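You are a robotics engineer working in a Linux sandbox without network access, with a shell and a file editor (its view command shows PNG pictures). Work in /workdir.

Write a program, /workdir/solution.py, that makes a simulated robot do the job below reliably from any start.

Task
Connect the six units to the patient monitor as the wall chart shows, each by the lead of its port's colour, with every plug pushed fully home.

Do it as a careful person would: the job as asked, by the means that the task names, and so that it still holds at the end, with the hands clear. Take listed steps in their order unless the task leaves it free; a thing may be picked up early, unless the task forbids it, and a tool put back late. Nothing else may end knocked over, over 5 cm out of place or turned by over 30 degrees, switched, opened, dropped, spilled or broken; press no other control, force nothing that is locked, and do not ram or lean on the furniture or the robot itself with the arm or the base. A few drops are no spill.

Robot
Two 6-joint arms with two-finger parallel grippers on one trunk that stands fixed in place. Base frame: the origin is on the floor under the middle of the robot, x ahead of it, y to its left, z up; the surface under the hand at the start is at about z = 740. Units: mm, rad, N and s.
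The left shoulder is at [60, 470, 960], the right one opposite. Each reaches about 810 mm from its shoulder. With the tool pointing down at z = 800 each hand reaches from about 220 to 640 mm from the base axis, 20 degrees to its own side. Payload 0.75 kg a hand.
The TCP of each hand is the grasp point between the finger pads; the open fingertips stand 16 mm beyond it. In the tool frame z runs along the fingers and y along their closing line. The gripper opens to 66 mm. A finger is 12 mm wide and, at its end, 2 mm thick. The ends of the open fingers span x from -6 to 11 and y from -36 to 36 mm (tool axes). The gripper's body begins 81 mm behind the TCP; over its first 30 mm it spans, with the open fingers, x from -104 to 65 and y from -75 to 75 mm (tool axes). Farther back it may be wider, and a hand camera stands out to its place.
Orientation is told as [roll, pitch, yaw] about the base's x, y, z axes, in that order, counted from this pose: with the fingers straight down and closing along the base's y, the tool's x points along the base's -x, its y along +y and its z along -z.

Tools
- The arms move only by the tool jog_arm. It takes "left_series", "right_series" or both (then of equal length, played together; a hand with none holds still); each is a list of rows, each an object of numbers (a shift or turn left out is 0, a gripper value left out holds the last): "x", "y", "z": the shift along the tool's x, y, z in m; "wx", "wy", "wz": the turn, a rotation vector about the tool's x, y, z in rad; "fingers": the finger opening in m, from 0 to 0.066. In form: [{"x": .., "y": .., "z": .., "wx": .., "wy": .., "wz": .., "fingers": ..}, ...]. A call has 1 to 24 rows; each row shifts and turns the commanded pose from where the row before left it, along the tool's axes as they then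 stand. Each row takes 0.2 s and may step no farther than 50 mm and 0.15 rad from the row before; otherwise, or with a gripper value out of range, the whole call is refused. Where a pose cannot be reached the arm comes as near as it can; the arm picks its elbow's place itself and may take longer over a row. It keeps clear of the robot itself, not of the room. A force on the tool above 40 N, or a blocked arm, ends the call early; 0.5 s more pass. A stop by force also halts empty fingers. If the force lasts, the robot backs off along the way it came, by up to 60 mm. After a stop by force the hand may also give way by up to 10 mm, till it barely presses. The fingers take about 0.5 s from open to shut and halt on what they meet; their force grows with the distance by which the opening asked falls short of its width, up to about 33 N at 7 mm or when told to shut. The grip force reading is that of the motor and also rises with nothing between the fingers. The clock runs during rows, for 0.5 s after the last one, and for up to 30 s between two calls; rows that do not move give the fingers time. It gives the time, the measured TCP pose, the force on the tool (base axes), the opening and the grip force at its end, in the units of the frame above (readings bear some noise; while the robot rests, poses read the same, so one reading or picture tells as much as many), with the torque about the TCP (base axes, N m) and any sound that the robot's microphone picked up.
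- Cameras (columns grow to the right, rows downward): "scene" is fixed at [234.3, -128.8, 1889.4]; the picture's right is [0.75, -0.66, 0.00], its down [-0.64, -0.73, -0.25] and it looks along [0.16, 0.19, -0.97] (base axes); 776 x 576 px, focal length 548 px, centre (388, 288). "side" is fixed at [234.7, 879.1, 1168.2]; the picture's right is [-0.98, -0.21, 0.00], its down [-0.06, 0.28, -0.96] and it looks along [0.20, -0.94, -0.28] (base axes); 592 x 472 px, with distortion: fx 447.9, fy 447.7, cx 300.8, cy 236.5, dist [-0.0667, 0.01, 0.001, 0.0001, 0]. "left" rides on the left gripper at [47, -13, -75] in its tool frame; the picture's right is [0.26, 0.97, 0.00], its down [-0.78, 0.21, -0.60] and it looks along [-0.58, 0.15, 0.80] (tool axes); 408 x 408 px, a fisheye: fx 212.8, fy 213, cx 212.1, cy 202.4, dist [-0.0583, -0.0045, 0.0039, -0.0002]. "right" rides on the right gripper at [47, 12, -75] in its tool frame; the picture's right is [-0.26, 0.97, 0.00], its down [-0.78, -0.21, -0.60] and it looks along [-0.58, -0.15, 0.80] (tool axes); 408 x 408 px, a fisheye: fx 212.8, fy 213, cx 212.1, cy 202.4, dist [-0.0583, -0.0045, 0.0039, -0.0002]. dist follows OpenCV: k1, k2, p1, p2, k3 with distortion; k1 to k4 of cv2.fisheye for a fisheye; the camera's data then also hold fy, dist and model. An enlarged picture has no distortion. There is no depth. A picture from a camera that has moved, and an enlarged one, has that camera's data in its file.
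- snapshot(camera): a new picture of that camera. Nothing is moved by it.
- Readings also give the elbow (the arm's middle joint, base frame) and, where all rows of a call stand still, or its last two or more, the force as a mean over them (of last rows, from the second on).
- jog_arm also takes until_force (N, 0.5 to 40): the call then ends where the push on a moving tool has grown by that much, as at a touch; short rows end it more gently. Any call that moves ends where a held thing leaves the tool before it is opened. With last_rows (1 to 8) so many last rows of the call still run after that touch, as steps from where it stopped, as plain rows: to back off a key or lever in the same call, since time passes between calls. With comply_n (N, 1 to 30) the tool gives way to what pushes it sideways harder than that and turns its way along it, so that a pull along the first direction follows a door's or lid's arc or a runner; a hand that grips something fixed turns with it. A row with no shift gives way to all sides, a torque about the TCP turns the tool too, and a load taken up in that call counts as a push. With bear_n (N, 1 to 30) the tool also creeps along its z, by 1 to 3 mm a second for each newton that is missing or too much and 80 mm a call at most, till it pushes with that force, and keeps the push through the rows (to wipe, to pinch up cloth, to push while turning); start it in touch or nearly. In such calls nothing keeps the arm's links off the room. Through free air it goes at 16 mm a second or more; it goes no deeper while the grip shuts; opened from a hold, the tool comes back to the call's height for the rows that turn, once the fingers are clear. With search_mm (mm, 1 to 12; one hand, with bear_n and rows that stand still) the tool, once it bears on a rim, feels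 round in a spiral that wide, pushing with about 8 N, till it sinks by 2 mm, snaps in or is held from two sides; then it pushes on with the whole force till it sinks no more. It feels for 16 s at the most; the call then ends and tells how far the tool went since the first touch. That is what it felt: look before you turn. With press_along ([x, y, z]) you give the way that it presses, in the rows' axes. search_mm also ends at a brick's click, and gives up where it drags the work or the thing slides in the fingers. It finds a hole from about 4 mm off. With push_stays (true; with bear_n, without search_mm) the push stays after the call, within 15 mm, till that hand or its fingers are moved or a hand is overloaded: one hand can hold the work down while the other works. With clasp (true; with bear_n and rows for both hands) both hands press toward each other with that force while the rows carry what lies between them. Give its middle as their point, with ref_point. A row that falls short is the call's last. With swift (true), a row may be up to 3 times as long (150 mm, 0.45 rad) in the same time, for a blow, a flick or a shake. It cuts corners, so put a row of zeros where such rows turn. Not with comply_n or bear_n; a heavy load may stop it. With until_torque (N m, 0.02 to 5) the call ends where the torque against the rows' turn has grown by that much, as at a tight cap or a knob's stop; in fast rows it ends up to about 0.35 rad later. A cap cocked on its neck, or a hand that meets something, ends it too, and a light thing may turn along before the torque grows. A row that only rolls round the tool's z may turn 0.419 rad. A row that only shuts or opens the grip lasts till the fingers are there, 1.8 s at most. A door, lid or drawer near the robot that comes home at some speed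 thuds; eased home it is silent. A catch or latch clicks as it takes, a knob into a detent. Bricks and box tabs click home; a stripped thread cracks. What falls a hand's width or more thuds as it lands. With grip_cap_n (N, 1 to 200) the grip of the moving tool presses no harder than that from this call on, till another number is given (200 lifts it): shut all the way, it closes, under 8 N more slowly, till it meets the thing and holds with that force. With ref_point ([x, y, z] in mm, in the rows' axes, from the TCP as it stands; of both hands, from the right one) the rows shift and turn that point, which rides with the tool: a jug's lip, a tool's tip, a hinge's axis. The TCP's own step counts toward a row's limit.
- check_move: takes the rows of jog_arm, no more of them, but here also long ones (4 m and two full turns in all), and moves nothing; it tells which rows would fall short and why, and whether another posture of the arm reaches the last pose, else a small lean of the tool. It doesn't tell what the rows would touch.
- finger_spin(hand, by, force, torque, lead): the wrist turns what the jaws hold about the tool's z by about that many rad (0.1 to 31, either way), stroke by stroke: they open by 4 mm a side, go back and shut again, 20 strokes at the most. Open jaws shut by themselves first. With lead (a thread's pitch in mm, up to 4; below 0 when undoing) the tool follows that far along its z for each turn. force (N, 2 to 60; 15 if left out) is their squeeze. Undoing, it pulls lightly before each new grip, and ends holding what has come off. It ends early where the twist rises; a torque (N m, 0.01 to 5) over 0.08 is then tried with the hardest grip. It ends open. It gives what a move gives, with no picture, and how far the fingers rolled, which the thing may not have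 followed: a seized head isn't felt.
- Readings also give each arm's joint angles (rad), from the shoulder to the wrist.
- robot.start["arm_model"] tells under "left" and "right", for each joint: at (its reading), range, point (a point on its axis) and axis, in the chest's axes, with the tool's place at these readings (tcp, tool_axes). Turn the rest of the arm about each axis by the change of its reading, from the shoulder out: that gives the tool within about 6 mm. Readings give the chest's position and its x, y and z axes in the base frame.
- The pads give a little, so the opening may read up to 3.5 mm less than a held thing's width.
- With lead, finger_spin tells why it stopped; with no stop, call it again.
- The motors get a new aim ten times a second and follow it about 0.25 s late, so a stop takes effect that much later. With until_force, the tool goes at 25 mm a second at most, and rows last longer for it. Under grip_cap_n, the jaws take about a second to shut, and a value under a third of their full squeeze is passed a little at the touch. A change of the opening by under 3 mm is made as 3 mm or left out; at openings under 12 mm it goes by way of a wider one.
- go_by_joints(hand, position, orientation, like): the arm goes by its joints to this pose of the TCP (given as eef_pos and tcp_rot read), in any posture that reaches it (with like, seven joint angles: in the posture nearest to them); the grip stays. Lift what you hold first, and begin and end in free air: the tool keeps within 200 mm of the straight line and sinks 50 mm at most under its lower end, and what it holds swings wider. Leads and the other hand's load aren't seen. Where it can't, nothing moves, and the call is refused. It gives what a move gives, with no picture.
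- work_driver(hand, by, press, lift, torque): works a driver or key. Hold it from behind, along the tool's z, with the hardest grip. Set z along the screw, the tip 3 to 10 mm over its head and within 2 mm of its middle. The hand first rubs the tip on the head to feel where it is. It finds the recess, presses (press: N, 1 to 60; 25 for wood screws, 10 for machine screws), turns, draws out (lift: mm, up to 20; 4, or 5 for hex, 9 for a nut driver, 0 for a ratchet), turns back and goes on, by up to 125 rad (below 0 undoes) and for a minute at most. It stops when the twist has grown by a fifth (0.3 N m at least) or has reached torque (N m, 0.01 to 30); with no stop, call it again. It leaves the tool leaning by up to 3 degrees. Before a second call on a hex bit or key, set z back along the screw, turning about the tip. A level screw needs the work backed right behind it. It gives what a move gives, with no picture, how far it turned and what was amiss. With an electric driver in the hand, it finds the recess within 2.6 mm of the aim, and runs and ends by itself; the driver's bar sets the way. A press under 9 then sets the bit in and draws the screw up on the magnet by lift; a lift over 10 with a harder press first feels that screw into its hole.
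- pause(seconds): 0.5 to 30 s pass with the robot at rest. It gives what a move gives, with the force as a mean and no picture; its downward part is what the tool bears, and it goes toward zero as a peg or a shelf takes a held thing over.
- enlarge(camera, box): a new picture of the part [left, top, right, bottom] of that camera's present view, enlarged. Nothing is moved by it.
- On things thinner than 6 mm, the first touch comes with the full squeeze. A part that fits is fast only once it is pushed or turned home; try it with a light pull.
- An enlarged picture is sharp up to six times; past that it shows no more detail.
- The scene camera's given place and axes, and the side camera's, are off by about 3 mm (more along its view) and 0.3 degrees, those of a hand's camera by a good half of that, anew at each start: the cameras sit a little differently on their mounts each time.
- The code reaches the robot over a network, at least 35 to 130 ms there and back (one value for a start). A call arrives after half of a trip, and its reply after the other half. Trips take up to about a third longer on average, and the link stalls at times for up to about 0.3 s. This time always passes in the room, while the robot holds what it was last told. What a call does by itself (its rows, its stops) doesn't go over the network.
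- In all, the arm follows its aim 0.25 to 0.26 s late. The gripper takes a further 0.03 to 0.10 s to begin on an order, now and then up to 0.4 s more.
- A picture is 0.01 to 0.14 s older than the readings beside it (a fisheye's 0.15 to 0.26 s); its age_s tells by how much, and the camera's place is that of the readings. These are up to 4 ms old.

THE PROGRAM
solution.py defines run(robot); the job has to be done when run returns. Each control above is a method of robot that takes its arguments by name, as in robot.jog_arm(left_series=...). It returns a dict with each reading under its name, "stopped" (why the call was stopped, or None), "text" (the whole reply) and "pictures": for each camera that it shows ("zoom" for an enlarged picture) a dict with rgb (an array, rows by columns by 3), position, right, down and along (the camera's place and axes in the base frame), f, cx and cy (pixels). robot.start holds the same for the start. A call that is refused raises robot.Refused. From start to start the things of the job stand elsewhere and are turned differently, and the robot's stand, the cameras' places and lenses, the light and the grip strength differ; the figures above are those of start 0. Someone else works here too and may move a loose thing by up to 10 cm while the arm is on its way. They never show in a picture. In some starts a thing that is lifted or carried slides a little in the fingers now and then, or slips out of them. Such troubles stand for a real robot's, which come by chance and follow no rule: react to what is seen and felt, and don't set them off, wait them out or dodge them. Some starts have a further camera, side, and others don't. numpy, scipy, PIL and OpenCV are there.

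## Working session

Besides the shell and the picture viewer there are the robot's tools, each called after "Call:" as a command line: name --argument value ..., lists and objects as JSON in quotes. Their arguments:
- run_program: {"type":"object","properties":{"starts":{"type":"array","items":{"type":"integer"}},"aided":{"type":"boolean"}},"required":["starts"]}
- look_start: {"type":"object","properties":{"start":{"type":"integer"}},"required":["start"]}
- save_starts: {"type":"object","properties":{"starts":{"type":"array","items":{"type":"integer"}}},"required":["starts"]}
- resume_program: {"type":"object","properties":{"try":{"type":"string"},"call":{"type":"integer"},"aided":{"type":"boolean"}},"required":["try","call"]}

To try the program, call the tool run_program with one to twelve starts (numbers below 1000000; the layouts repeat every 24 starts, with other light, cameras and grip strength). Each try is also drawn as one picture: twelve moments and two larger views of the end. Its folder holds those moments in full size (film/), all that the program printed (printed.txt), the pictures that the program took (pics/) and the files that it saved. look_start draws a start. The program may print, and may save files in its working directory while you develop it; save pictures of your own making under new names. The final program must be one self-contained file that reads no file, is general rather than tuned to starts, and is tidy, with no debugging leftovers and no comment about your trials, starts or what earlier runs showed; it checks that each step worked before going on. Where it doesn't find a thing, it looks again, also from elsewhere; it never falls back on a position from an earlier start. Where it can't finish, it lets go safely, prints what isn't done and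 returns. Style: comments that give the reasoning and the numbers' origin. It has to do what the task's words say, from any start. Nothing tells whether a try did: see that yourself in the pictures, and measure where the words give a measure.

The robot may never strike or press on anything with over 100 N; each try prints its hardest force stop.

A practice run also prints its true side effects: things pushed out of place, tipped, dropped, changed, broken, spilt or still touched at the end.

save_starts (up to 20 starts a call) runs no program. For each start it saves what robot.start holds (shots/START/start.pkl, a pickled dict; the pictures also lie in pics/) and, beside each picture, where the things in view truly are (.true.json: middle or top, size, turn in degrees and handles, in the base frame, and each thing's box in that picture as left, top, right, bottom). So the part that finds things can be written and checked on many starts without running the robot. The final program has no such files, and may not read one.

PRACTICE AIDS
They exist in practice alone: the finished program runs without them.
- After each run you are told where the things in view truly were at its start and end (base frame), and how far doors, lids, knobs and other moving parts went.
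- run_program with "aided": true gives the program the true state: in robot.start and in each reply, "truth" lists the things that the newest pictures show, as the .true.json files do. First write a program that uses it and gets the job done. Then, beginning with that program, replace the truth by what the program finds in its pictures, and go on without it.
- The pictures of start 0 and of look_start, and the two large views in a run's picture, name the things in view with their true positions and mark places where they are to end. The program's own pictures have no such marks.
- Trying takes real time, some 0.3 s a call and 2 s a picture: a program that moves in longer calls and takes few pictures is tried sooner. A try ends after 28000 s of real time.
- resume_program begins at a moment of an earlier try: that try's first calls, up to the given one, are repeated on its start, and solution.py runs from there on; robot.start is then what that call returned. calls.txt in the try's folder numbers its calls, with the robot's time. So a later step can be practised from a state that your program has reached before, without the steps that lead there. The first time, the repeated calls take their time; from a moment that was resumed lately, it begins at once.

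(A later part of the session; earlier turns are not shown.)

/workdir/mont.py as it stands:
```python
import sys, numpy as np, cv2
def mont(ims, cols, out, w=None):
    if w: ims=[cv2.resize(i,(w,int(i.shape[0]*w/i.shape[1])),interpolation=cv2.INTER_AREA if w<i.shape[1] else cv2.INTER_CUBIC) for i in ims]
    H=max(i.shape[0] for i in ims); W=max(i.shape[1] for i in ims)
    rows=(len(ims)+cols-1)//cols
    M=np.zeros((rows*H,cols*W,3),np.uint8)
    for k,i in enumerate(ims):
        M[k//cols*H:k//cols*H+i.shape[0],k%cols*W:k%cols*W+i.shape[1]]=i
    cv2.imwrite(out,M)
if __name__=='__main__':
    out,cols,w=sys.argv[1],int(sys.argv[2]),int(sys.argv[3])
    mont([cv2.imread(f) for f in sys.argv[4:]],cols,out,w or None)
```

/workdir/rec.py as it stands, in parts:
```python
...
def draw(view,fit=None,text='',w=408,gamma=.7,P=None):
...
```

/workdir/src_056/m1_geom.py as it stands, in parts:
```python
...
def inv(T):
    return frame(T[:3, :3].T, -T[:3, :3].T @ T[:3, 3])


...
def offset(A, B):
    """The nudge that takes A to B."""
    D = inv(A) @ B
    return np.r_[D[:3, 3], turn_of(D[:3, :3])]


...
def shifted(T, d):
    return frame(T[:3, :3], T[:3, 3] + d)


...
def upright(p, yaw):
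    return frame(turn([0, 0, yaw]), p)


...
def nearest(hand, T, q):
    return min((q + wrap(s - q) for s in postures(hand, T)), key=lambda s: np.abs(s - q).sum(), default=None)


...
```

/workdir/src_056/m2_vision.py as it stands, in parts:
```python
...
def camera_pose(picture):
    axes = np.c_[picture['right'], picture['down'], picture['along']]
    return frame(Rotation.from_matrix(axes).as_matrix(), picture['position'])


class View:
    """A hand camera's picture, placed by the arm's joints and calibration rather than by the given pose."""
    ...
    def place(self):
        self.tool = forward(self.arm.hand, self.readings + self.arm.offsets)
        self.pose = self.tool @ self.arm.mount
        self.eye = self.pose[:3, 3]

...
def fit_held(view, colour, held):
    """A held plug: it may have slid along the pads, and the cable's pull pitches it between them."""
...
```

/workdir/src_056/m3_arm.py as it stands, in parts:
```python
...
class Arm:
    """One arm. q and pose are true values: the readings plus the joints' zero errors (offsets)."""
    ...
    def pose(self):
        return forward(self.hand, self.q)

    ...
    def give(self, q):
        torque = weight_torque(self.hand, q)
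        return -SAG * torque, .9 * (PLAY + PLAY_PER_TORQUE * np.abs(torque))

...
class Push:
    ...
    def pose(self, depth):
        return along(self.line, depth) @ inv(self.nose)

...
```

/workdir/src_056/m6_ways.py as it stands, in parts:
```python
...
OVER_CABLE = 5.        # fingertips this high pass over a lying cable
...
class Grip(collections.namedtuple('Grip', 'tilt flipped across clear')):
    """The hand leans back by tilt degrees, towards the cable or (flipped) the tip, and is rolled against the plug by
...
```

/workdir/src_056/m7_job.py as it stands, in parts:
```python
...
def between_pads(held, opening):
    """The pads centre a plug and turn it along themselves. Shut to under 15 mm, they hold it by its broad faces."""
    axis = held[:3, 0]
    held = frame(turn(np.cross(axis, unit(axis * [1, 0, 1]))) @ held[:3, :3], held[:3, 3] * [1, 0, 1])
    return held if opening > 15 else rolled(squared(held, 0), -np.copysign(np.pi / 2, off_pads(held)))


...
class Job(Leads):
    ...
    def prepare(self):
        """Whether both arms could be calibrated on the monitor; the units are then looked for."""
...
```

```bash
cd /workdir && P=runs/057_start325/pics; python3 - <<'E'
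import cv2,numpy as np
from mont import mont
ims=[]
for n in (282,320,370,401,467,526,394,396):
    im=cv2.imread(f'runs/057_start325/pics/{n:03d}_zoom.png')[::-1,::-1].copy();cv2.putText(im,str(n),(4,16),0,.5,(0,255,255),1);ims.append(im)
mont(ims,4,'v/a.png')
E
grep -n "class Calib" -A85 src/m4_room.py; grep -n "def match_plug" -A40 src/m2_vision.py
```

```text
93:class Calibration:
94-    """Finds the joints' zero errors, the cameras' mounts, the table's height and the devices' places together.
95-
96-    The readings are degrees off, but by constant errors of the joints. Every sighting of an upright device
97-    whose port lies at a known height constrains these errors, and a least-squares fit over all sightings
98-    leaves about 0.5 mm.
99-    """
100-    # Doubt before any sighting: waist, shoulder, elbow and the three wrist joints, then the camera's mount.
101-    ARM_DOUBT = np.array([.03, .012, .012, .08, .05, .08, 2.5, 2.5, 2.5, .004, .004, .004])
102-
103-    def __init__(self, arms):
104-        self.arms, self.sightings, self.devices, self.table = arms, [], {}, TABLE
105-        self.cov = spread(*np.tile(self.ARM_DOUBT, len(arms)), 2.)
106-
107-    def slopes(self, name, arm, q):
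108-        """How the device's pose as seen from posture q changes with each unknown."""
109-        T, tool = self.devices[name], forward(arm.hand, q)
110-        first = 12 * len(self.arms)
111-        a, d = 12 * self.arms.index(arm), first + 1 + 3 * list(self.devices).index(name)
112-        J = np.zeros((6, first + 1 + 3 * len(self.devices)))
113-        J[:, a:a + 6] = -adjoint(inv(T) @ tool) @ jacobian(arm.hand, q)
114-        J[:, a + 6:a + 12] = -adjoint(inv(T) @ tool @ arm.mount)
115-        J[2, first] = J[0, d] = J[1, d + 1] = J[5, d + 2] = 1
116-        return J
117-
118-    def doubt(self, name, arm, q):
119-        J = self.slopes(name, arm, q)
120-        return J @ self.cov @ J.T
121-
122-    def add(self, name, fit):
123-        self.sightings.append((name, fit.view, inv(fit.view.pose) @ fit.pose, *fit.evidence()))
124-        self.devices.setdefault(name, fit.pose)
125-        first, count = 12 * len(self.arms), len(self.devices)
126-        prior = np.r_[np.tile(self.ARM_DOUBT, len(self.arms)), 2., np.tile([300, 300, 1], count)] ** -2.
127-        for _ in range(4):
128-            for key, T in self.devices.items():
129-                self.devices[key] = upright([*T[:2, 3], self.table + PORT_HEIGHT], yaw_of(T))
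130-            known = np.concatenate([np.r_[arm.offsets, offset(arm.given_mount, arm.mount)] for arm in self.arms])
131-            H, g = np.diag(prior), -prior * np.r_[known, self.table - TABLE, np.zeros(3 * count)]
132-            for key, view, seen, info, pull in self.sightings:
133-                view.place()
134-                J = self.slopes(key, view.arm, view.readings + view.arm.offsets)
135-                miss = offset(seen, inv(view.pose) @ self.devices[key])
136-                H, g = H + J.T @ info @ J, g + J.T @ (pull - info @ miss)
137-            step = np.linalg.solve(H, g)
138-            for arm, change in zip(self.arms, step[:first].reshape(-1, 12)):
139-                arm.offsets, arm.mount = arm.offsets + change[:6], nudge(arm.mount, change[6:])
140-            self.table += step[first]
141-            for key, (x, y, yaw) in zip(list(self.devices), step[first + 1:].reshape(-1, 3)):
142-                self.devices[key] = nudge(self.devices[key], np.array([x, y, step[first], 0, 0, yaw]))
143-        self.cov = np.linalg.inv(H)
407:def match_plug(view, model, poses, shifts, tolerance):
408-    """Tries a plug's whole silhouette in each pose with each shift; gives the best poses first.
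409-
410-    An edge counts within tolerance mm. How well each place shows one is tabled for 16 directions beforehand.
411-    """
412-    middle, score = poses[0][:3, 3], model(view.eye)[0][1]
413-    gap = max(2., tolerance * view.f[0] / norm(view.eye - middle))
414-    count = int(2 * (norm(shifts).max() + 30) / tolerance)
415-    grid = view.project(middle) + gap / 2 * np.stack(np.meshgrid(*[np.arange(-count, count + 1)] * 2), -1)
416-    smooth, angles = cv2.GaussianBlur(view.rgb, None, gap / 4), np.arange(16) * np.pi / 8
417-    table = np.array([score(view.sample(grid - step, smooth), view.sample(grid + step, smooth))
418-                      for step in gap * np.c_[np.cos(angles), np.sin(angles)]], np.float32)
419-    centres = np.float32((view.project(middle + shifts) - grid[0, 0]) * 2 / gap + .5)
420-    scales = np.float32(norm(view.eye - middle) / norm(view.eye - middle - shifts))
421-    ranked = []
422-    for T in poses:
423-        outline = model(apply(inv(T), view.eye))[0][0][::2]
424-        uv, ahead, out = (view.project(apply(T, outline[:, :3] + d)) for d in (0, outline[:, 3:6], outline[:, 6:]))
425-        normal = (ahead - uv)[:, ::-1] * [1, -1]
426-        normal *= np.sign((normal * (out - uv)).sum(1))[:, None]
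427-        cells = centres[:, None] + scales[:, None, None] * np.float32((uv - view.project(middle)) * 2 / gap)
428-        u, v = np.clip(cells, 0, 2 * count).astype(int).transpose(2, 0, 1)
429-        direction = np.round(np.arctan2(normal[:, 1], normal[:, 0]) * 8 / np.pi).astype(int)
430-        scores = (table[direction, v, u] - .3) @ norm(normal)  # long edges count more, missing ones against
431-        ranked.append((scores.max(), shifted(T, shifts[scores.argmax()])))
432-    return [T for _, T in sorted(ranked, key=lambda pair: -pair[0])]
433-
434-
435-def is_flat(plug):
436-    return abs(plug[2, 2]) > .99
437-
438-
439-def fit_loose(view, colour, guess, hidden):
440-    """A loose plug near a guess. Most lie flat, but a twisted cable rolls its plug, and may hold it in the air."""
441-    doubt = spread(2.5, 2.5, 1.5, .05, .05, .1)
442-    fit = Fit(view, guess, doubt, plug_model(colour), hidden)
443-    if fit.share > .93 and is_flat(fit.pose):
444-        return fit
445-    poses = [frame(Rotation.from_euler('xyz', angles + [0, 0, yaw_of(guess)]).as_matrix(), guess[:3, 3])
446-             for angles in np.radians(lattice(range(-75, 91, 15), range(-20, 21, 10), range(-21, 22, 7)))]
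447-    sight = view.eye - guess[:3, 3]
```

View /workdir/v/a.png

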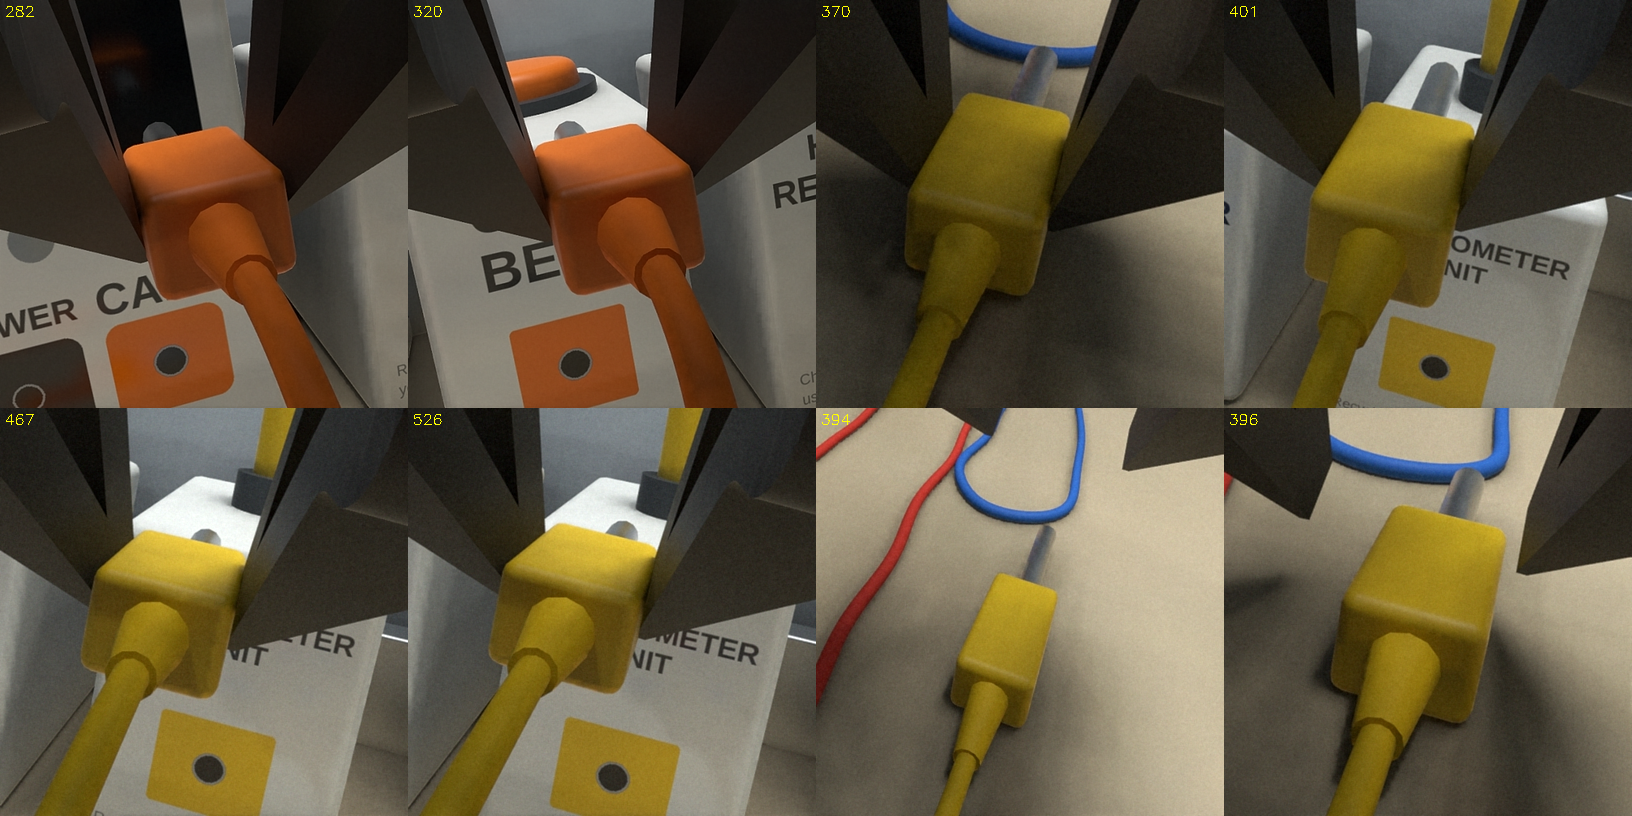

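Call:
save_starts --starts '[324,325,326,327,328,329,330,331,332,333,334,335]'

```text
shots/324: start.pkl, pics/000_scene.true.json, pics/000_right.true.json, pics/000_left.true.json, pics/000_side.true.json
shots/325: start.pkl, pics/000_scene.true.json, pics/000_right.true.json, pics/000_left.true.json, pics/000_side.true.json
shots/326: start.pkl, pics/000_scene.true.json, pics/000_right.true.json, pics/000_left.true.json, pics/000_side.true.json
shots/327: start.pkl, pics/000_scene.true.json, pics/000_right.true.json, pics/000_left.true.json, pics/000_side.true.json
shots/328: start.pkl, pics/000_scene.true.json, pics/000_right.true.json, pics/000_left.true.json, pics/000_side.true.json
shots/329: start.pkl, pics/000_scene.true.json, pics/000_right.true.json, pics/000_left.true.json, pics/000_side.true.json
shots/330: start.pkl, pics/000_scene.true.json, pics/000_right.true.json, pics/000_left.true.json, pics/000_side.true.json
shots/331: start.pkl, pics/000_scene.true.json, pics/000_right.true.json, pics/000_left.true.json, pics/000_side.true.json
shots/332: start.pkl, pics/000_scene.true.json, pics/000_right.true.json, pics/000_left.true.json, pics/000_side.true.json
shots/333: start.pkl, pics/000_scene.true.json, pics/000_right.true.json, pics/000_left.true.json, pics/000_side.true.json
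shots/334: start.pkl, pics/000_scene.true.json, pics/000_right.true.json, pics/000_left.true.json, pics/000_side.true.json
shots/335: start.pkl, pics/000_scene.true.json, pics/000_right.true.json, pics/000_left.true.json, pics/000_side.true.json
```

```bash
cd /workdir && sed -n 44,185p src/m7_job.py | grep -v "# DEV"; sed -n 281,720p src/m7_job.py | grep -v "# DEV"
```

```text
def crossing(fit, colour, ahead, aside):
    """How many mm2 of a cable of a colour are seen in a zone along a plug, at the height of its top."""
    P = apply(level(fit.pose), lattice(ahead, np.r_[-aside:aside + 1], [BODY[2]]).reshape(len(ahead), -1, 3))
    return fit.view.area(P, colour, .4)


class Job(Leads):
    def __init__(self, robot):
        super().__init__(robot)
        self.task = None    # (colour, device) of the plug in hand
        self.target = None  # the pose of the plug that is being gone for
        self.proud = set()  # plugs that are in, but stand off their plates
        self.strayed = {}   # for each lead, whether it lay far from its own side when its turn came
        self.on_top = set()  # the leads that have been laid over others
        self.covering = set()  # (upper, lower) of the long leads of which one is seen to lie on the other
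        self.laid = {}      # by device: where the plug that is bound for it has just been laid down
        self.tugs = collections.Counter()
        self.troubles = 0

    def insist(self, step, *arguments):
        return any(self.attempt(step, *arguments) for _ in range(3))

    def prepare(self):
        """Whether both arms could be calibrated on the monitor; the units are then looked for."""
        for arm in self.arms:
            self.insist(arm.command, PARK)
        if not all(self.insist(self.calibrate, arm) for arm in self.arms):
            return False
        for side in (-1, 1, -1, 1):
            self.attempt(self.find_units, side)
        self.colours = [colour for colour in COLOURS if colour in self.devices]
        return True

    def back_up_devices(self):
        """Of the units on one side, those that stand farthest out go first, as they are in the way of the others."""
        for _ in range(2):
            if self.attempt(self.back_up_monitor):
                break
            self.attempt(self.find_device, 'blue', 'monitor')
        self.backed = self.devices['monitor']
        for colour in sorted(self.colours, key=lambda colour: (self.devices[colour][1, 3] * self.busy.side < 0,
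                                                               -self.slack(colour))):
            if self.slack(colour) > 8:
                self.attempt(self.back_up, colour)

    def find_leads(self):
        """Looks along the whole table. A cable that crosses a plug lies on it; one that crosses the strand behind a
        plug may pass under it, unless it has been laid there."""
        fits = {colour: [] for colour in COLOURS}
        for y in self.busy.side * np.array([440, 240, 0, -240, -440]):
            self.overlook(y)
            for colour in COLOURS:
                self.spot_plugs(colour, fits[colour])
        self.covering = {(upper, lower) for upper, lower in itertools.permutations(LONG, 2)
                         for fit in fits[lower] if crossing(fit, upper, np.r_[-13:14], 8) > 10
                         or upper in self.on_top and crossing(fit, upper, np.r_[-75:1], 16) > 25}

    def take(self, colour, planner, *arguments):
        """Grasps the plug that a planner chooses, and gives the rest of its plan. That is made anew if the plug, seen
        from nearer, turns out to lie otherwise."""
        self.task = colour, 'monitor'
        for _ in range(3):
            plug, way, *rest = planner(colour, *arguments)
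            fit = self.hover(colour, plug, way)
            if close(plug, fit.pose, 10, .17):
                self.grasp(colour, fit, way)
                return way, *rest
            plug[:] = fit.pose
        raise Trouble(f'the {colour} plug is not seen well enough')

    def draw_off(self, colour, which=min, bearing=np.pi, far=100):
        """A loop that lies on top of a unit hangs across its port, and would catch on its corner. One that lies on a
        short lead would ride along on it."""
        self.locate(colour)
        self.deliver(colour, 'monitor', *self.take(colour, self.way_off, which, bearing, far))
        self.on_top.add(colour)
        self.attempt(self.locate, colour)

    def undrape(self):
        """A loop lies on a unit if one of its plugs points there from close by; or from farther off, if it has been
        seen before a unit's face, or is black and cannot be. A unit that is backed up far would take along a loop that
        still lies on it, and its plugs out of reach."""
        for colour in self.colours:
            length = 190 if colour in self.draped | {'black'} else 140
            if (self.bearers(colour, length) and self.insist(self.draw_off, colour)
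                    and any(self.slack(name) > 35 for name in self.bearers(colour, 190))):
                self.insist(self.draw_off, colour, max, np.pi, 80)

    def lift_clear(self, colour, plugs):
        """A short lead that is linked with a long one would drag it across the table. Lifted, it sheds it."""
        way, path = self.take(colour, self.way_aloft, plugs)
        way.arm.glide(raised(way.arm.pose, LIFT))
        way.arm.swing(path, stride=22, rest=3)
        self.set_down(*self.task, way)
        self.on_top.add(colour)
        self.strayed[colour] = False  # with the inner plug taken first, the other is not dragged
        self.attempt(self.locate, colour)

    def unlink(self):
        """Both short leads are looked at before either is moved, as one may come to lie across the other."""
        tangles = {colour: self.tangles(colour) for colour in SHORT if colour in set(self.colours) - self.on_top}
        for colour, (plugs, uppers) in tangles.items():
            for upper in uppers:
                self.draw_off(upper, min, 1.8 * self.side(upper), 170)
            if plugs:
                self.lift_clear(colour, plugs)

    def find_humps(self):
        for colour in sorted(set(SHORT) & set(self.colours), key=lambda colour: -self.busy.side * self.side(colour)):
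            self.humped |= self.humps(colour)

    def sort_leads(self):
        """Puts the leads in the order that disturbs the others least: a lead drags the plugs that lie in its loop, and
        its cable comes to hang over those that lie between it and its ports. One that lies on another of its length
        would itself be dragged by that one. A hump would be toppled by a short lead, and roll its plugs over.

        Else the short leads go first, as they end up inside the arcs of the long ones; then the side whose arm is
        farther from the monitor, as its plugs may have to be laid out for the other arm.
        """
        def within(corners, other):
            return sum(ramp(depth_in(corners, T), -25, 0) for T in self.loose[other]) if corners else 0

        harm, far_side = collections.Counter(), -np.sign(apply(self.bench, [-155, 0, 0])[1])
        for colour, other in itertools.permutations(self.colours, 2):
            length = 150 if colour in SHORT else 250  # of the lead, laid double
            loop = [apply(T, [x, 0, 0]) for T in self.loose[colour] for x in (0, -length)]
            harm[colour, other] += within(loop + self.arc(colour), other) + within(loop, other)
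            if (colour, other) in self.covering or colour in self.on_top and {colour, other} == set(SHORT):
                harm[other, colour] += 5
            if colour in self.humped and other in SHORT and self.side(other) == self.side(colour):
                harm[other, colour] += 3
        usual = sorted(self.colours, key=lambda c: (c not in SHORT and self.side(c) != far_side, USUAL_ORDER.index(c)))
        self.colours = min(itertools.permutations(usual),
                           key=lambda order: round(sum(harm[pair] for pair in itertools.combinations(order, 2)), 1))

    def set_down(self, colour, name, way):
        """Sets a held plug on the way's spot. There it is let go, or the hand pivots on it: in a grip of 3 N it cannot
        spring away, yet the table keeps it level. If it has tipped up all the same, the hand would meet the monitor, so
        the fingers open just enough for it to drop flat."""
        arm = way.arm
        held, goal, onward = self.landing(colour, arm.held, way.spot)
        arm.glide(self.carry(arm, colour, [(held, goal, onward)]) @ inv(held), rest=2)
        if not way.then:
            self.loose[colour].append(way.spot)
            self.laid = {name: way.spot}
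            return self.let_go(arm)
        plug = upright([*(arm.pose @ held)[:2, 3], self.table + BODY[2]], yaw_of(arm.pose @ held))
        tool = way.then.pose(plug, self.table)
        tool = shifted(tool, plug[:3, 0] * (apply(arm.pose - tool, PAD) @ plug[:3, 0]))
        arm.grip(0, 3)
        arm.glide(raised(tool, 2))
        self.reach_down(arm, tool)
        arm.held = between_pads(inv(arm.pose) @ plug, arm.opening)
        arm.grip(0)
        self.inspect(arm, colour)
        if name == 'monitor' and (arm.pose @ arm.held)[2, 0] > .06:
            arm.grip(way.then.width + 4)
            self.shut_on(arm, colour, plug, way.then)

    def tug(self, colour):
        """Draws a plug that cannot be found or grasped onto the open table by its cable. One that is not seen at all
        is taken to lie beyond the stretch of cable that is farthest from the other end."""
        self.tugs[colour] += 1
        ends = self.seats(colour) + self.loose[colour] or [self.port(colour, colour)]
        plug = self.target
        strands = self.strands(colour, (ends[-1] if plug is None else plug)[:3, 3])
        if plug is None and strands:
            last = max(strands, key=lambda T: norm((T - ends[0])[:3, 3]) - T[0, 3])
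            plug = shifted(last, 50 * unit((last - ends[0])[:3, 3] * [1, 1, 0]))
        strand, way = self.way_by_cable(colour, self.floor() if plug is None else plug, strands)
        arm, move = way.arm, (way.spot - strand)[:3, 3]
        self.travel(arm, way.q, opening=22)
        for height in (20, 8):
            middle = raised(strand, 2.5 - BODY[2])[:3, 3]
            found = find_shapes(arm.view(middle, 35), CABLE_SHAPE, colour, middle, 40, self.hidden)
            seen = [apply(inv(strand), T[:3, 3]) for T in found if abs(T[:3, 0] @ strand[:3, 0]) > .8]
            if seen:
                strand = along(strand, 0, min(seen, key=norm)[1])
            elif height == 20:
                raise Trouble(f'the {colour} cable is no longer where it was')
            arm.glide(raised(way.grip.pose(strand, self.table), height), rest=2)
        self.reach_down(arm, raised(way.grip.pose(strand, self.table), -1.5))
        arm.grip(0)
        held, goal, onward = self.landing(colour, inv(arm.pose) @ strand, shifted(strand, move))
        arm.glide(raised(arm.pose, LIFT))
        arm.glide(raised(self.carry(arm, colour, [(held, goal, onward)]) @ inv(held), 6), rest=2)
        self.let_go(arm)

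    def sight_port(self, arm, colour, name):
        def covered(view, P):
            T = inv(view.tool @ arm.held)
            return self.behind_seats(view, P) | (crosses_box(apply(T, view.eye), apply(T, P), [0, 0, 0], BODY + 1) < 1)
        for side, up in ((0, 0), (18, 10), (0, 25), (-36, 0)):  # plug, finger or cable may hide the plate
            if side or up:
                arm.glide(raised(along(arm.pose, 0, arm.side * side), up), rest=3)
            view = arm.view(self.port(colour, name)[:3, 3], 60 if name == 'monitor' else 40)
            if self.sight(view, colour, name, 30, covered):
                return
        raise Trouble(f'the {colour} port of the {label(name)} was not seen')

    def twist(self, push, line, side):
        """Rolls a push off its line as far as the arm is free to. A tip that turns in its socket slides in on half the
        force, as the friction then mostly acts against the turn."""
        free = self.free(push.arm, 0, opening=2 * BODY[1] + 6, leeway=3)
        for push.line in (rolled(line, side * angle) for angle in (.15, .08, 0)):
            path = push.arm.follow(push.arm.q, [push.pose(push.tip[0])])
            if path and free(np.array(path)).all():
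                return

    def press(self, push, colour, name, daring=2):
        """Pushes a plug in, harder whenever it stalls, until it is home, the device gives way or the hand is about to
        touch the monitor. Gives whether its tip found the hole. It snaps 2 mm before it is home."""
        # A unit that stands askew bears on the rail by one corner; a push towards that corner does not turn it, and
        # one that slants past its corners would swing it round. From 20 N on it would rear up, so it is held down.
        light = name != 'monitor'
        skew = self.skew(name) * light
        slant = -HALF_WIDTH / DEPTH * np.sign(skew) * ramp(abs(skew), .02, .06)
        most = min(36, push.strongest(HALF_WIDTH / DEPTH) + daring) if light else 36
        arm, line, sides, force, length = push.arm, push.line, itertools.cycle((1, -1)), 2, 4
        monitor = [box(self.devices['monitor'], *MONITOR, 0)]
        while force < most and push.tip[0] < 100 and clearance(arm, arm.q, monitor, arm.opening)[0] > .5:
            last = arm.snapped
            if colour in ROUND and force > 10 and push.tip[0] > FOUND[colour] + 3 and not last:
                self.twist(push, line, next(sides))
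            try:  # the lead for the next step presses too, and the robot stops at a reading of 40 N
                made = push.step(length if norm(arm.force) < 28 else .5, force, slant, light * max(0, force - 14) / 4)
            except Trouble:
                break
            if last or norm(arm.force) > 37 or norm(push.tip[1:]) > 6 and push.tip[0] > FOUND[colour] + 2:
                break
            if arm.snapped:
                length = 2
            elif made < 1.2 and force > 2 and push.tip[0] < FOUND[colour] + (force > 15):
                return False
            elif made < 1.5:
                force, length = force + (5 if force < 15 else 3), 1.5
            else:
                length = 4 if force < 12 else 1.5
        return arm.snapped or push.tip[0] > FOUND[colour]

    def leave(self, push, colour, name):
        """Lets go of a plug in its port; a tip that went deeper than it is long has slid the device."""
        self.devices[name] = along(self.devices[name], max(0, push.tip[0] - TIP[colour] - 1.5))
        self.home.add((colour, name))
        (self.proud.discard if push.arm.snapped else self.proud.add)((colour, name))
        self.let_go(push.arm)

    def plug_in(self, arm, colour, name):
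        for aim in AIMS:
            for _ in range(3):
                seat = self.carry(arm, colour, self.approaches(arm, arm.held, colour, name))
                if self.inspect(arm, colour):
                    break
            else:
                raise Askew(f'the {colour} plug keeps slipping')
            self.sight_port(arm, colour, name)
            nose = along(for_port(colour, arm.held), BODY[0] + TIP[colour])
            push = Push(arm, nose, rolled(along(self.port(colour, name), 0, *aim), roll_of(seat)))
            push.line_up((GAP, 19, 14, 10, 6, 2))
            entered = self.press(push, colour, name)
            if entered:  # pulling back now would drag the device along
                self.leave(push, colour, name)
                return arm.snapped or self.check(colour, name)
            push.withdraw(GAP)
        raise Trouble(f'the {colour} plug did not go into the {label(name)}')

    def check(self, colour, name):
        """Looks whether a plug sits against its plate. One that has not snapped in, or stands off in two looks, is
        pushed again; one whose colour is missing in two looks is no longer counted."""
        key, gone, off, pushes = (colour, name), 0, 0, 0
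        for look in range(10):
            view = self.find_device(colour, name, (0, 60, -60)[look % 3])
            seat = along(self.port(colour, name), -BODY[0])
            fit = fit_seated(view, colour, seat)
            gap = -offset(seat, fit.pose)[0]
            body = view.cover(apply(fit.pose, lattice((-12, -9, -6, -3), (-5, 0, 5), [0])), colour, .75).mean()
            if fit.share < .55:
                gone += body < .3
                if gone == 2:
                    return self.home.discard(key)
            elif gap < (1.9 if pushes else 1.4) and (pushes or key not in self.proud):  # at its catch: 2.3 mm or more
                return self.proud.discard(key)
            elif pushes == 5:
                return
            elif (off := off + 1) > 1 or key in self.proud:
                self.proud.add(key)
                self.push_again(colour, name, fit, pushes)
                off, pushes = 0, pushes + 1

    def square_up(self, push, name):
        """Swings a unit by its plug, about the corner that bears on the rail, until it stands flush."""
        skew = self.skew(name)
        corner, steps = along(self.devices[name], DEPTH, -HALF_WIDTH * np.sign(skew)), int(abs(skew) / .05) + 1
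        swing = corner @ upright([0, 0, 0], -skew / steps) @ inv(corner)
        for _ in range(steps):
            push.line, self.devices[name] = swing @ push.line, swing @ self.devices[name]
            push.step(.5, 7)
        push.step(.5, 12)
        push.line = along(push.line, 0, push.tip[1])

    def push_again(self, colour, name, fit, count):
        """The arm whose shoulder is nearer the port's axis pushes straighter; at the monitor the arms take turns, as
        each cocks the plug its own way. A hand that cannot lean with a rolled plug takes it over its corners."""
        self.task, roll = (colour, name), np.degrees(roll_of(fit.pose))
        square = min((0, 90, -90), key=lambda across: abs(roll + across)) if colour in ROUND else 0
        grips = [Grip(tilt, False, square - share * (roll + square), OVER_CABLE)
                 for share in (0, .5, 1) for tilt in (45, 52)]
        arms = sorted(self.arms, key=lambda arm: abs(apply(inv(level(fit.pose)), SHOULDER[arm.hand])[1]),
                      reverse=name == 'monitor' and count % 2 == 1)
        ways = [way for arm in arms for way, _ in self.grasps(fit.pose, grips, [arm])]
        if not ways:
            raise Trouble(f'the {colour} plug in the {label(name)} cannot be reached')
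        arm, grip = ways[0].arm, ways[0].grip
        self.travel(arm, ways[0].q, opening=grip.opening(fit.pose))
        view = arm.view(fit.pose[:3, 3], 35)
        plug = Fit(view, fit.pose, spread(1.5, 1.5, 1.5, .05, .01, .01), plug_model(colour, True)).pose
        arm.glide(shifted(grip.pose(plug, self.table), 12 * grip.leaning(plug)[:3, 2]), rest=2)
        self.shut_on(arm, colour, plug, grip)
        nose = along(arm.held, BODY[0] + TIP[colour])
        tip = arm.pose @ nose
        push = Push(arm, nose, along(tip, -offset(self.port(colour, name), tip)[0]))
        if name != 'monitor' and abs(self.skew(name)) > .02 and push.strongest(HALF_WIDTH / DEPTH) < 40:
            self.square_up(push, name)
        self.press(push, colour, name, 2 + 3 * count)
        self.leave(push, colour, name)

    def pairs(self, colour, plugs):
        """(plug, device) in the order to be tried. A lead lies as a U and ends as one, so the left plug belongs in
        the left port. The monitor comes first, unless the lead has strayed: either way the other plug then trails on
        the side of its own port, and the two strands never cross. A long lead keeps to that order even with the wrong
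        plug, or its other plug would end up under its own cable."""
        outward = np.mean([self.outward(colour, T) for T in plugs])
        strayed = self.strayed.setdefault(colour, outward < (20 if colour in SHORT else 190))
        names = [name for name in ('monitor', colour)[::-1 if strayed else 1] if (colour, name) not in self.home]
        if len(plugs) == 2:
            a, b = plugs
            opens = self.bench @ upright([0, 0, 0], (self.heading(colour, a) + self.heading(colour, b)) / 2)
            a_is_left = (a - b)[:3, 3] @ opens[:3, 1] > 0
            plugs = [a, b] if a_is_left == (self.devices[names[0]][1, 3] > self.devices[names[1]][1, 3]) else [b, a]
        if names[0] in self.laid:  # the plug that was begun with stays the right one, wherever the other has trailed
            spot = self.laid.pop(names[0])
            plugs = sorted(plugs, key=lambda T: norm((T - spot)[:3, 3]))
        return list(zip(2 * plugs, names) if colour in SHORT else zip(plugs, 2 * names[:1]))

    def way_down(self, arm, colour, name, pivot):
        arguments = colour, arm.pose @ arm.held, name, [(Way(arm, None, None), arm.held, arm.q)]
        return pivot and self.way_by_pivot(*arguments) or self.way_by_release(*arguments)

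    def lift(self, arm, colour, name, spot=None):
        """Lifts a plug over the cables that hang from the ports; less, if none is in its way and it is either bound
        for a spot on the table or the first of a short lead. A second jack goes higher, lest it spear a loop."""
        line = np.linspace(arm.pose, self.port(colour, name) if spot is None else spot, 30)
        crosses = any(depth_in(arc, T) > -10 for arc in self.arcs() for T in line)
        if spot is not None or colour in SHORT and not self.seats(colour):
            height = PORT_HEIGHT + 5 if crosses else LIFT
        else:
            height = PORT_HEIGHT + (35 if colour in SHORT else 5)
        arm.glide(raised(arm.pose, height))

    def deliver(self, colour, name, way):
        """Takes a plug that has just been grasped along its way. One that the cable twists in the fingers is set down
        and gripped anew."""
        arm = way.arm
        self.lift(arm, colour, name, way.spot)
        for _ in range(3):
            try:
                if way.spot is not None:
                    self.set_down(colour, name, way)
                    if not way.then:
                        return
                    self.lift(arm, colour, name)
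                return self.plug_in(arm, colour, name)
            except Askew:  # pivoting mends neither a slide nor a grip by the wrong faces
                way = self.way_down(arm, colour, name, apply(inv(arm.held), PAD)[0] < 4 and arm.opening > 15)
                if not way:
                    break
        raise Trouble(f'the {colour} plug sits askew in the fingers')

    def make_ready(self, colour):
        """Finds a lead's unit and backs it up; first any on its side that has been drawn out, as that may bar it."""
        for other in self.colours:
            if other != colour and self.side(other) == self.side(colour) and self.slack(other) > 25:
                self.attempt(self.settle, other, other)
        if not self.attempt(self.settle, colour, colour) and (colour, colour) not in self.home:
            self.find_device(colour, colour)  # so long as it is seen, the plug itself can push it back

    def choose(self, colour, plug, name):
        """A way for a plug; one that leads to a far spot is chosen anew after a look at that place.

        A long lead that has strayed was dragged by its loop, and may still be hooked round another. Taking one plug
        440 mm out draws the other through.
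        """
        hooked = self.strayed[colour] and colour not in SHORT and not self.seats(colour)
        for looked in (False, True):
            way = hooked and self.way_by_pivot(colour, plug, name, beyond=440) or self.way(colour, plug, name)
            if looked or not way or way.spot is None or abs(way.spot[1, 3] - self.survey.eye[1]) < 150:
                return way
            self.overlook(apply(inv(self.floor()), way.spot[:3, 3])[1])

    def connect(self, colour):
        """Takes one of a lead's plugs to its port; or, where it cannot go there as it lies, to a better spot."""
        self.target = None
        self.make_ready(colour)
        pairs = self.pairs(colour, self.locate(colour))
        self.target = pairs[0][0]
        if self.under_cables(self.target[:3, 3], 15) and self.tugs[colour] < 2:  # the hand would lift that cable too
            return self.tug(colour)
        for plug, name in pairs:
            self.task = colour, name
            for _ in range(3):
                self.target, way = plug, self.choose(colour, plug, name)
                if not way:
                    break
                fit = self.hover(colour, plug, way)
                crossed = any(crossing(fit, other, np.r_[-14:24], 9) > 50 for other, _ in self.home if other != colour)
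                if crossed and self.tugs[colour] < 2:
                    return self.tug(colour)
                if close(plug, fit.pose, 10, .17):
                    self.grasp(colour, fit, way)
                    return self.deliver(colour, name, way)
                plug = fit.pose
        self.target = pairs[0][0]
        raise Trouble(f'the {colour} plug lies out of reach')

    def recover(self):
        """Frees the hand after trouble: a plug that is still held is laid on the open table."""
        arm = self.busy or self.arms[0]
        arm.relax()
        if arm.held is not None and arm.opening > 11:
            colour, name = self.task
            tip = apply(inv(self.port(colour, name)) @ arm.pose @ arm.held, [BODY[0] + TIP[colour], 0, 0])
            if tip[0] > FOUND[colour] + 2 and norm(tip[1:]) < 8:
                self.home.add(self.task)
                self.proud.add(self.task)
                self.let_go(arm)
                return self.check(colour, name)
            arm.grip(0)
            way = self.way_down(arm, colour, name, False) or next((
                Way(arm, None, None, spot) for spot, _ in self.spots(colour, arm.pose @ arm.held, name)
                if self.carry_path(arm, colour, arm.q, *self.landing(colour, arm.held, spot), 3)), None)
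            if way:
                return self.set_down(colour, name, way)
        if arm.pose[2, 3] < self.table + 60 or arm.opening < 20:
            self.let_go(arm)

    def attempt(self, step, *arguments):
        """Whether a step went through; if not, the hand is freed. A ValueError means that a step had no options to
        choose from, or that a fit had no solution."""
        try:
            step(*arguments)
            return True
        except (Trouble, ValueError) as trouble:
            self.troubles += 1
            print(f'Trouble: {trouble}')
        for _ in range(3):
            try:
                self.recover()
                break
            except (Trouble, ValueError) as further:
                print(f'Trouble in freeing the hand: {further}')
        return False

    def take_stock(self, colour):
        """A lead that does not go straight in may have dragged others, and with them what they are plugged into."""
        self.attempt(self.find_device, 'blue', 'monitor', 0, True)
        for other in sorted(self.colours, key=lambda other: -self.busy.side * self.devices[other][1, 3]):
            if (other, other) in self.home and other != colour:
                self.attempt(self.find_device, other, other)
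        self.attempt(self.settle, colour, 'monitor')

    def connect_lead(self, colour):
        """Two troubles in a row mean that the plug lies badly, so it is then drawn elsewhere by its cable."""
        troubles, self.laid = 0, {}
        for _ in range(9):
            before = len(self.seats(colour))
            if before == 2 or self.troubles > PATIENCE:
                return
            troubles = 0 if self.attempt(self.connect, colour) else troubles + 1
            self.rounds[colour] = (self.rounds[colour] + 1) * (len(self.seats(colour)) == before)
            if troubles >= 2 and len(self.seats(colour)) < 2:
                self.attempt(self.tug, colour)
            if troubles or len(self.seats(colour)) == before and self.home:
                self.take_stock(colour)

    def connect_all(self):
        """A lead may catch on one that is in already, so at the end every plug is looked at once more."""
        for _ in range(3):
            for colour in self.colours:
                self.connect_lead(colour)
            self.attempt(self.settle, 'blue', 'monitor')
            for key in sorted(self.home, key=lambda key: -self.busy.side * self.port(*key)[1, 3]):
                self.attempt(self.check, *key)
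            if len(self.home - self.proud) == 2 * len(self.colours):
                return

    def finish(self):
        for arm in sorted(self.arms, key=lambda arm: arm is not self.busy):
            if arm.held is not None:
                self.attempt(self.let_go, arm)
            self.insist(self.travel, arm, PARK)
        for colour in COLOURS:
            for name in ('monitor', colour):
                if (colour, name) not in self.home - self.proud:
                    print(f'Not done: the {colour} lead is not home in the {label(name)}.')


def run(robot):
    job = Job(robot)
    if job.prepare():
        job.insist(job.find_leads)
        job.undrape()
        job.insist(job.unlink)
        job.back_up_devices()
        if job.on_top:
            job.insist(job.find_leads)
        job.attempt(job.find_humps)
        job.sort_leads()
        job.connect_all()
    job.finish()
```

```bash
cd /workdir && cat > fin.py <<'E'
"""offline rebuild of the calibration of a FINAL-build run from its pictures: B=rebuilt(run)"""
from rec import *
import json
def pics(run):
    fs=sorted(glob.glob(f'/workdir/runs/{run}/pics/*.json'),key=lambda f:int(f.split('/')[-1].split('_')[0]))
    return [f for f in fs if '/000_' not in f]
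def load(f):
    p=json.load(open(f));p['rgb']=cv2.imread(f[:-4]+'png')[:,:,::-1];return p
def put(arm,p,near=None):
    tool=camera_pose(p)@inv(arm.given_mount);near=arm.readings if near is None else near
    arm.readings=nearest(arm.hand,tool,near)
class R:
    class Refused(Exception): pass
def rebuilt(run,verbose=False):
    r=R();r.start=pickle.load(open(f'/workdir/shots/{run.split("start")[1]}/start.pkl','rb'))
    fs=iter(pics(run));B=Job(r)
    def move(arm,control,last=True,**k): arm.readings=arm.aim-arm.give(arm.aim)[0]-arm.slack
    def view(arm,point=None,radius=40):
        f=next(fs);p=load(f);was=arm.readings.copy();put(arm,p)
        if verbose or np.abs(was-arm.readings).max()>.1: print(f[-14:],arm.hand,np.abs(was-arm.readings).max().round(3))
        return View(p,arm)
    r.jog_arm=r.go_by_joints=None
    Arm.move,Arm.view=move,view
    B.prepare();return B
if __name__=='__main__':
    np.set_printoptions(precision=2,suppress=True,linewidth=150)
    for run in sys.argv[1:]:
        B=rebuilt(run)
        for i,a in enumerate(B.arms):
            d=offset(a.given_mount,a.mount)
            print(run,a.hand,np.degrees(a.offsets),'mount shift(tool)',(a.mount-a.given_mount)[:3,3],'rot',np.degrees(d[3:]),'sd',np.sqrt(np.diag(B.calibration.cov))[12*i+6:12*i+9])
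        pickle.dump([(a.offsets,a.mount,a.gains) for a in B.arms],open(f'/tmp/cal_{run}.pkl','wb'))
E
OMP_NUM_THREADS=1 python3 fin.py 057_start325 057_start324
```

```text
/062_zoom.json right 0.586Traceback (most recent call last):
  File "/workdir/fin.py", line 28, in <module>
    B=rebuilt(run)
  File "/workdir/fin.py", line 24, in rebuilt
    B.prepare();return B
    ~~~~~~~~~^^
  File "/tmp/all_src.py", line 1987, in prepare
    save(self)  # DEV
    ~~~~^^^^^^
  File "/tmp/all_src.py", line 2628, in save
    P(open('state_%d.pkl'%N(),'wb')).dump(B);note('saved')
                          ~^^
  File "/tmp/all_src.py", line 2620, in N
    def N(): return len(ROBOT.log)-1+BASE
                        ^^^^^^^^^
AttributeError: 'NoneType' object has no attribute 'log'
```

```bash
cd /workdir && sed -i 's/^import json$/import json,rec\nrec.save=lambda *a:None/' fin.py && OMP_NUM_THREADS=1 python3 fin.py 057_start325 057_start324
```

```text
/062_zoom.json right 0.586
057_start325 left [ 0.89 -0.44  0.1  -3.7  -0.88  0.95] mount shift(tool) [-0.85  5.42 -0.99] rot [ 0.1  -0.4  -0.34] sd [0.48 0.42 0.47]
057_start325 right [-2.34 -0.85  1.02  4.71  0.58 -2.33] mount shift(tool) [-0.88  0.32 -1.44] rot [-0.03  0.03  0.01] sd [0.44 0.38 0.48]
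/027_zoom.json left 1.018
/029_zoom.json left 0.573
/035_zoom.json right 0.144
/037_zoom.json right 0.328
/042_zoom.json right 2.349
Trouble: no free way for the right arm
Trouble: no free way for the right arm
Trouble: no free way for the right arm
057_start324 left [-0.23  0.22 -0.06  0.8   1.14  2.08] mount shift(tool) [-2.33  0.14 -0.88] rot [0.03 0.05 0.05] sd [0.46 0.42 0.57]
057_start324 right [-0.91 -0.26  0.22  2.25  1.79  0.49] mount shift(tool) [-0.14 -0.43 -2.25] rot [0.23 0.05 0.05] sd [0.96 0.98 1.97]
```

```bash
cd /workdir && cat > z2.py <<'E'
from fin import *
np.set_printoptions(precision=2,suppress=True,linewidth=150)
run='057_start325'
B=rebuilt(run);arm=B.arms[0]
for key,view,seen,info,pull in B.calibration.sightings:
    view.place();miss=offset(seen,inv(view.pose)@B.devices[key])
    print(key,view.arm.hand,np.degrees(view.readings).round(),miss[:3],np.degrees(miss[3:]),'chi2 %.1f'%(miss@info@miss))
ims=[]
for n in (370,401,467,526):
    p=load(f'runs/{run}/pics/{n}_zoom.json');put(arm,p);arm.opening=16.8
    v=View(p,arm)
    best=None
    for tilt in (45,):
      for dy in np.r_[-6:6.1:1.5]:
        plug=upright([0,0,747],0);held=inv(Grip(tilt,False,0,OVER_CABLE).pose(plug,740))@plug
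        held=shifted(between_pads(held,16.8),[0,dy,0])
        fit=fit_held(v,'yellow',held)
        print(n,dy,fit.hits,'%.2f'%fit.share,(inv(v.tool)@fit.pose)[:3,3])
        if dy==0: ims.append(draw(v,fit,f'{n} dy=0'))
        if best is None or fit.hits>best.hits: best=fit
    ims.append(draw(v,best,f'{n} best'))
mont(ims,4,'v/a.png')
E
OMP_NUM_THREADS=1 python3 z2.py
```

```text
/062_zoom.json right 0.586
monitor left [-71.   7. 102.  32.  50. -56.] [-1.58  0.54  1.09] [0.31 0.13 0.38] chi2 13.9
monitor left [-66.  15.  90.  32.  57. -51.] [-1.09 -0.1   0.4 ] [0.32 0.1  0.32] chi2 12.9
monitor left [ -85.   59.   53. -105.  -86.   15.] [0.22 0.58 2.56] [-0.13  0.15 -0.  ] chi2 22.9
monitor left [-80.   8. 137. -78. -49. 100.] [-0.81  1.41 -0.25] [-0.31 -0.38  0.1 ] chi2 31.2
monitor left [-28.   2. 126. -73.  39.  61.] [ 4.05 -5.47 -4.94] [-0.77 -0.11 -0.9 ] chi2 260.0
monitor left [-68.   7. 147. 147.  43. 146.] [-0.57  0.94  1.48] [0.24 0.3  0.39] chi2 21.8
monitor left [-82.  54.  27.  47. 109. -62.] [-0.85  1.65 -0.45] [0.14 0.12 0.1 ] chi2 5.6
monitor right [ 72.   5. 105. -33.  43.  64.] [-0.19 -0.48  0.21] [-0.21  0.06 -0.08] chi2 2.5
monitor right [ 71.   1. 103. -30.  47.  64.] [-0.31 -0.38 -0.36] [-0.25  0.12 -0.09] chi2 4.8
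monitor right [ 89.  55.  30. 118. -95. -31.] [-0.74 -0.37 -0.02] [ 0.06 -0.27  0.29] chi2 13.9
monitor right [  40.   19.  138.  146.   52. -136.] [-0.32  0.88  0.61] [0.25 0.05 0.04] chi2 5.2
monitor right [ 76.  26. 115.  73. -49. -99.] [ 0.65 -0.24 -0.17] [ 0.01 -0.4   0.16] chi2 7.1
monitor right [ 64.  15.  88. -32.  57. -13.] [ 0.49 -0.7   0.16] [-0.07  0.06  0.07] chi2 3.6
monitor right [ 34.   9. 134. -61. -45.  98.] [-0.23  0.49  0.78] [ 0.07  0.26 -0.06] chi2 7.3
orange right [ 43. -13. 142. -45.  14.  75.] [0.78 0.3  0.07] [0.05 0.06 0.28] chi2 0.4
green right [ 43. -13. 142. -45.  14.  75.] [-0.56  0.03  0.98] [-0.01  0.03  0.22] chi2 0.9
black right [ 32.   4. 131. -70.  25.  92.] [ 0.46 -0.13 -1.  ] [ 0.06 -0.06 -0.21] chi2 2.0
yellow left [-48. -17. 138.  22.  36. -47.] [-0.14  0.05  0.18] [-0.    0.03  0.06] chi2 0.0
red left [-38. -19. 145.  36.  36. -55.] [ 0.12  0.02 -0.08] [0.02 0.03 0.11] chi2 0.0
blue left [-38. -19. 145.  36.  36. -55.] [ 0.06  0.   -0.13] [ 0.02 -0.01 -0.01] chi2 0.0
370 -6.0 16 0.18 [ 1.03 -5.73 10.12]
370 -4.5 26 0.25 [ 0.26 -3.25 11.56]
370 -3.0 26 0.25 [ 0.46 -2.78 11.36]
370 -1.5 36 0.34 [ 3.68 -0.23  6.53]
370 0.0 74 0.48 [8.99 1.49 1.87]
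370 1.5 74 0.48 [8.27 1.96 3.33]
370 3.0 111 0.98 [ 4.6   4.06 11.97]
370 4.5 111 0.98 [ 4.46  4.12 12.25]
370 6.0 65 0.57 [ 1.87  5.56 18.54]
401 -6.0 35 0.24 [22.11 -4.62 13.53]
401 -4.5 26 0.18 [15.75 -4.35 19.24]
401 -3.0 30 0.24 [ 8.15 -3.46 13.71]
401 -1.5 39 0.26 [21.69 -1.16 14.39]
401 0.0 43 0.41 [4.29 0.57 8.5 ]
401 1.5 83 0.54 [9.17 2.77 5.1 ]
401 3.0 108 0.96 [ 6.95  4.12 10.41]
401 4.5 107 0.95 [ 6.82  4.2  10.72]
401 6.0 67 0.59 [ 4.73  5.4  15.89]
467 -6.0 33 0.21 [ 8.06 -5.62 26.43]
467 -4.5 29 0.20 [19.75 -4.   14.06]
467 -3.0 31 0.29 [14.99 -2.16  5.21]
467 -1.5 39 0.37 [13.31 -1.3   9.38]
467 0.0 35 0.46 [10.94  0.67 -1.22]
467 1.5 42 0.55 [9.54 1.84 2.83]
467 3.0 112 1.00 [ 5.41  4.13 10.45]
467 4.5 112 1.00 [ 5.32  4.17 10.62]
467 6.0 111 1.00 [ 5.16  4.25 10.95]
526 -6.0 26 0.17 [12.38 -6.83 23.24]
526 -4.5 43 0.29 [16.91 -4.02 12.2 ]
526 -3.0 30 0.28 [10.09 -2.05 -0.05]
526 -1.5 28 0.26 [ 9.89 -1.59  1.85]
526 0.0 36 0.55 [11.41  1.13 -0.2 ]
526 1.5 40 0.62 [10.18  1.93  2.59]
526 3.0 111 1.00 [ 6.01  4.21 10.87]
526 4.5 109 0.98 [ 5.84  4.32 11.22]
526 6.0 110 0.99 [ 5.72  4.38 11.46]
```

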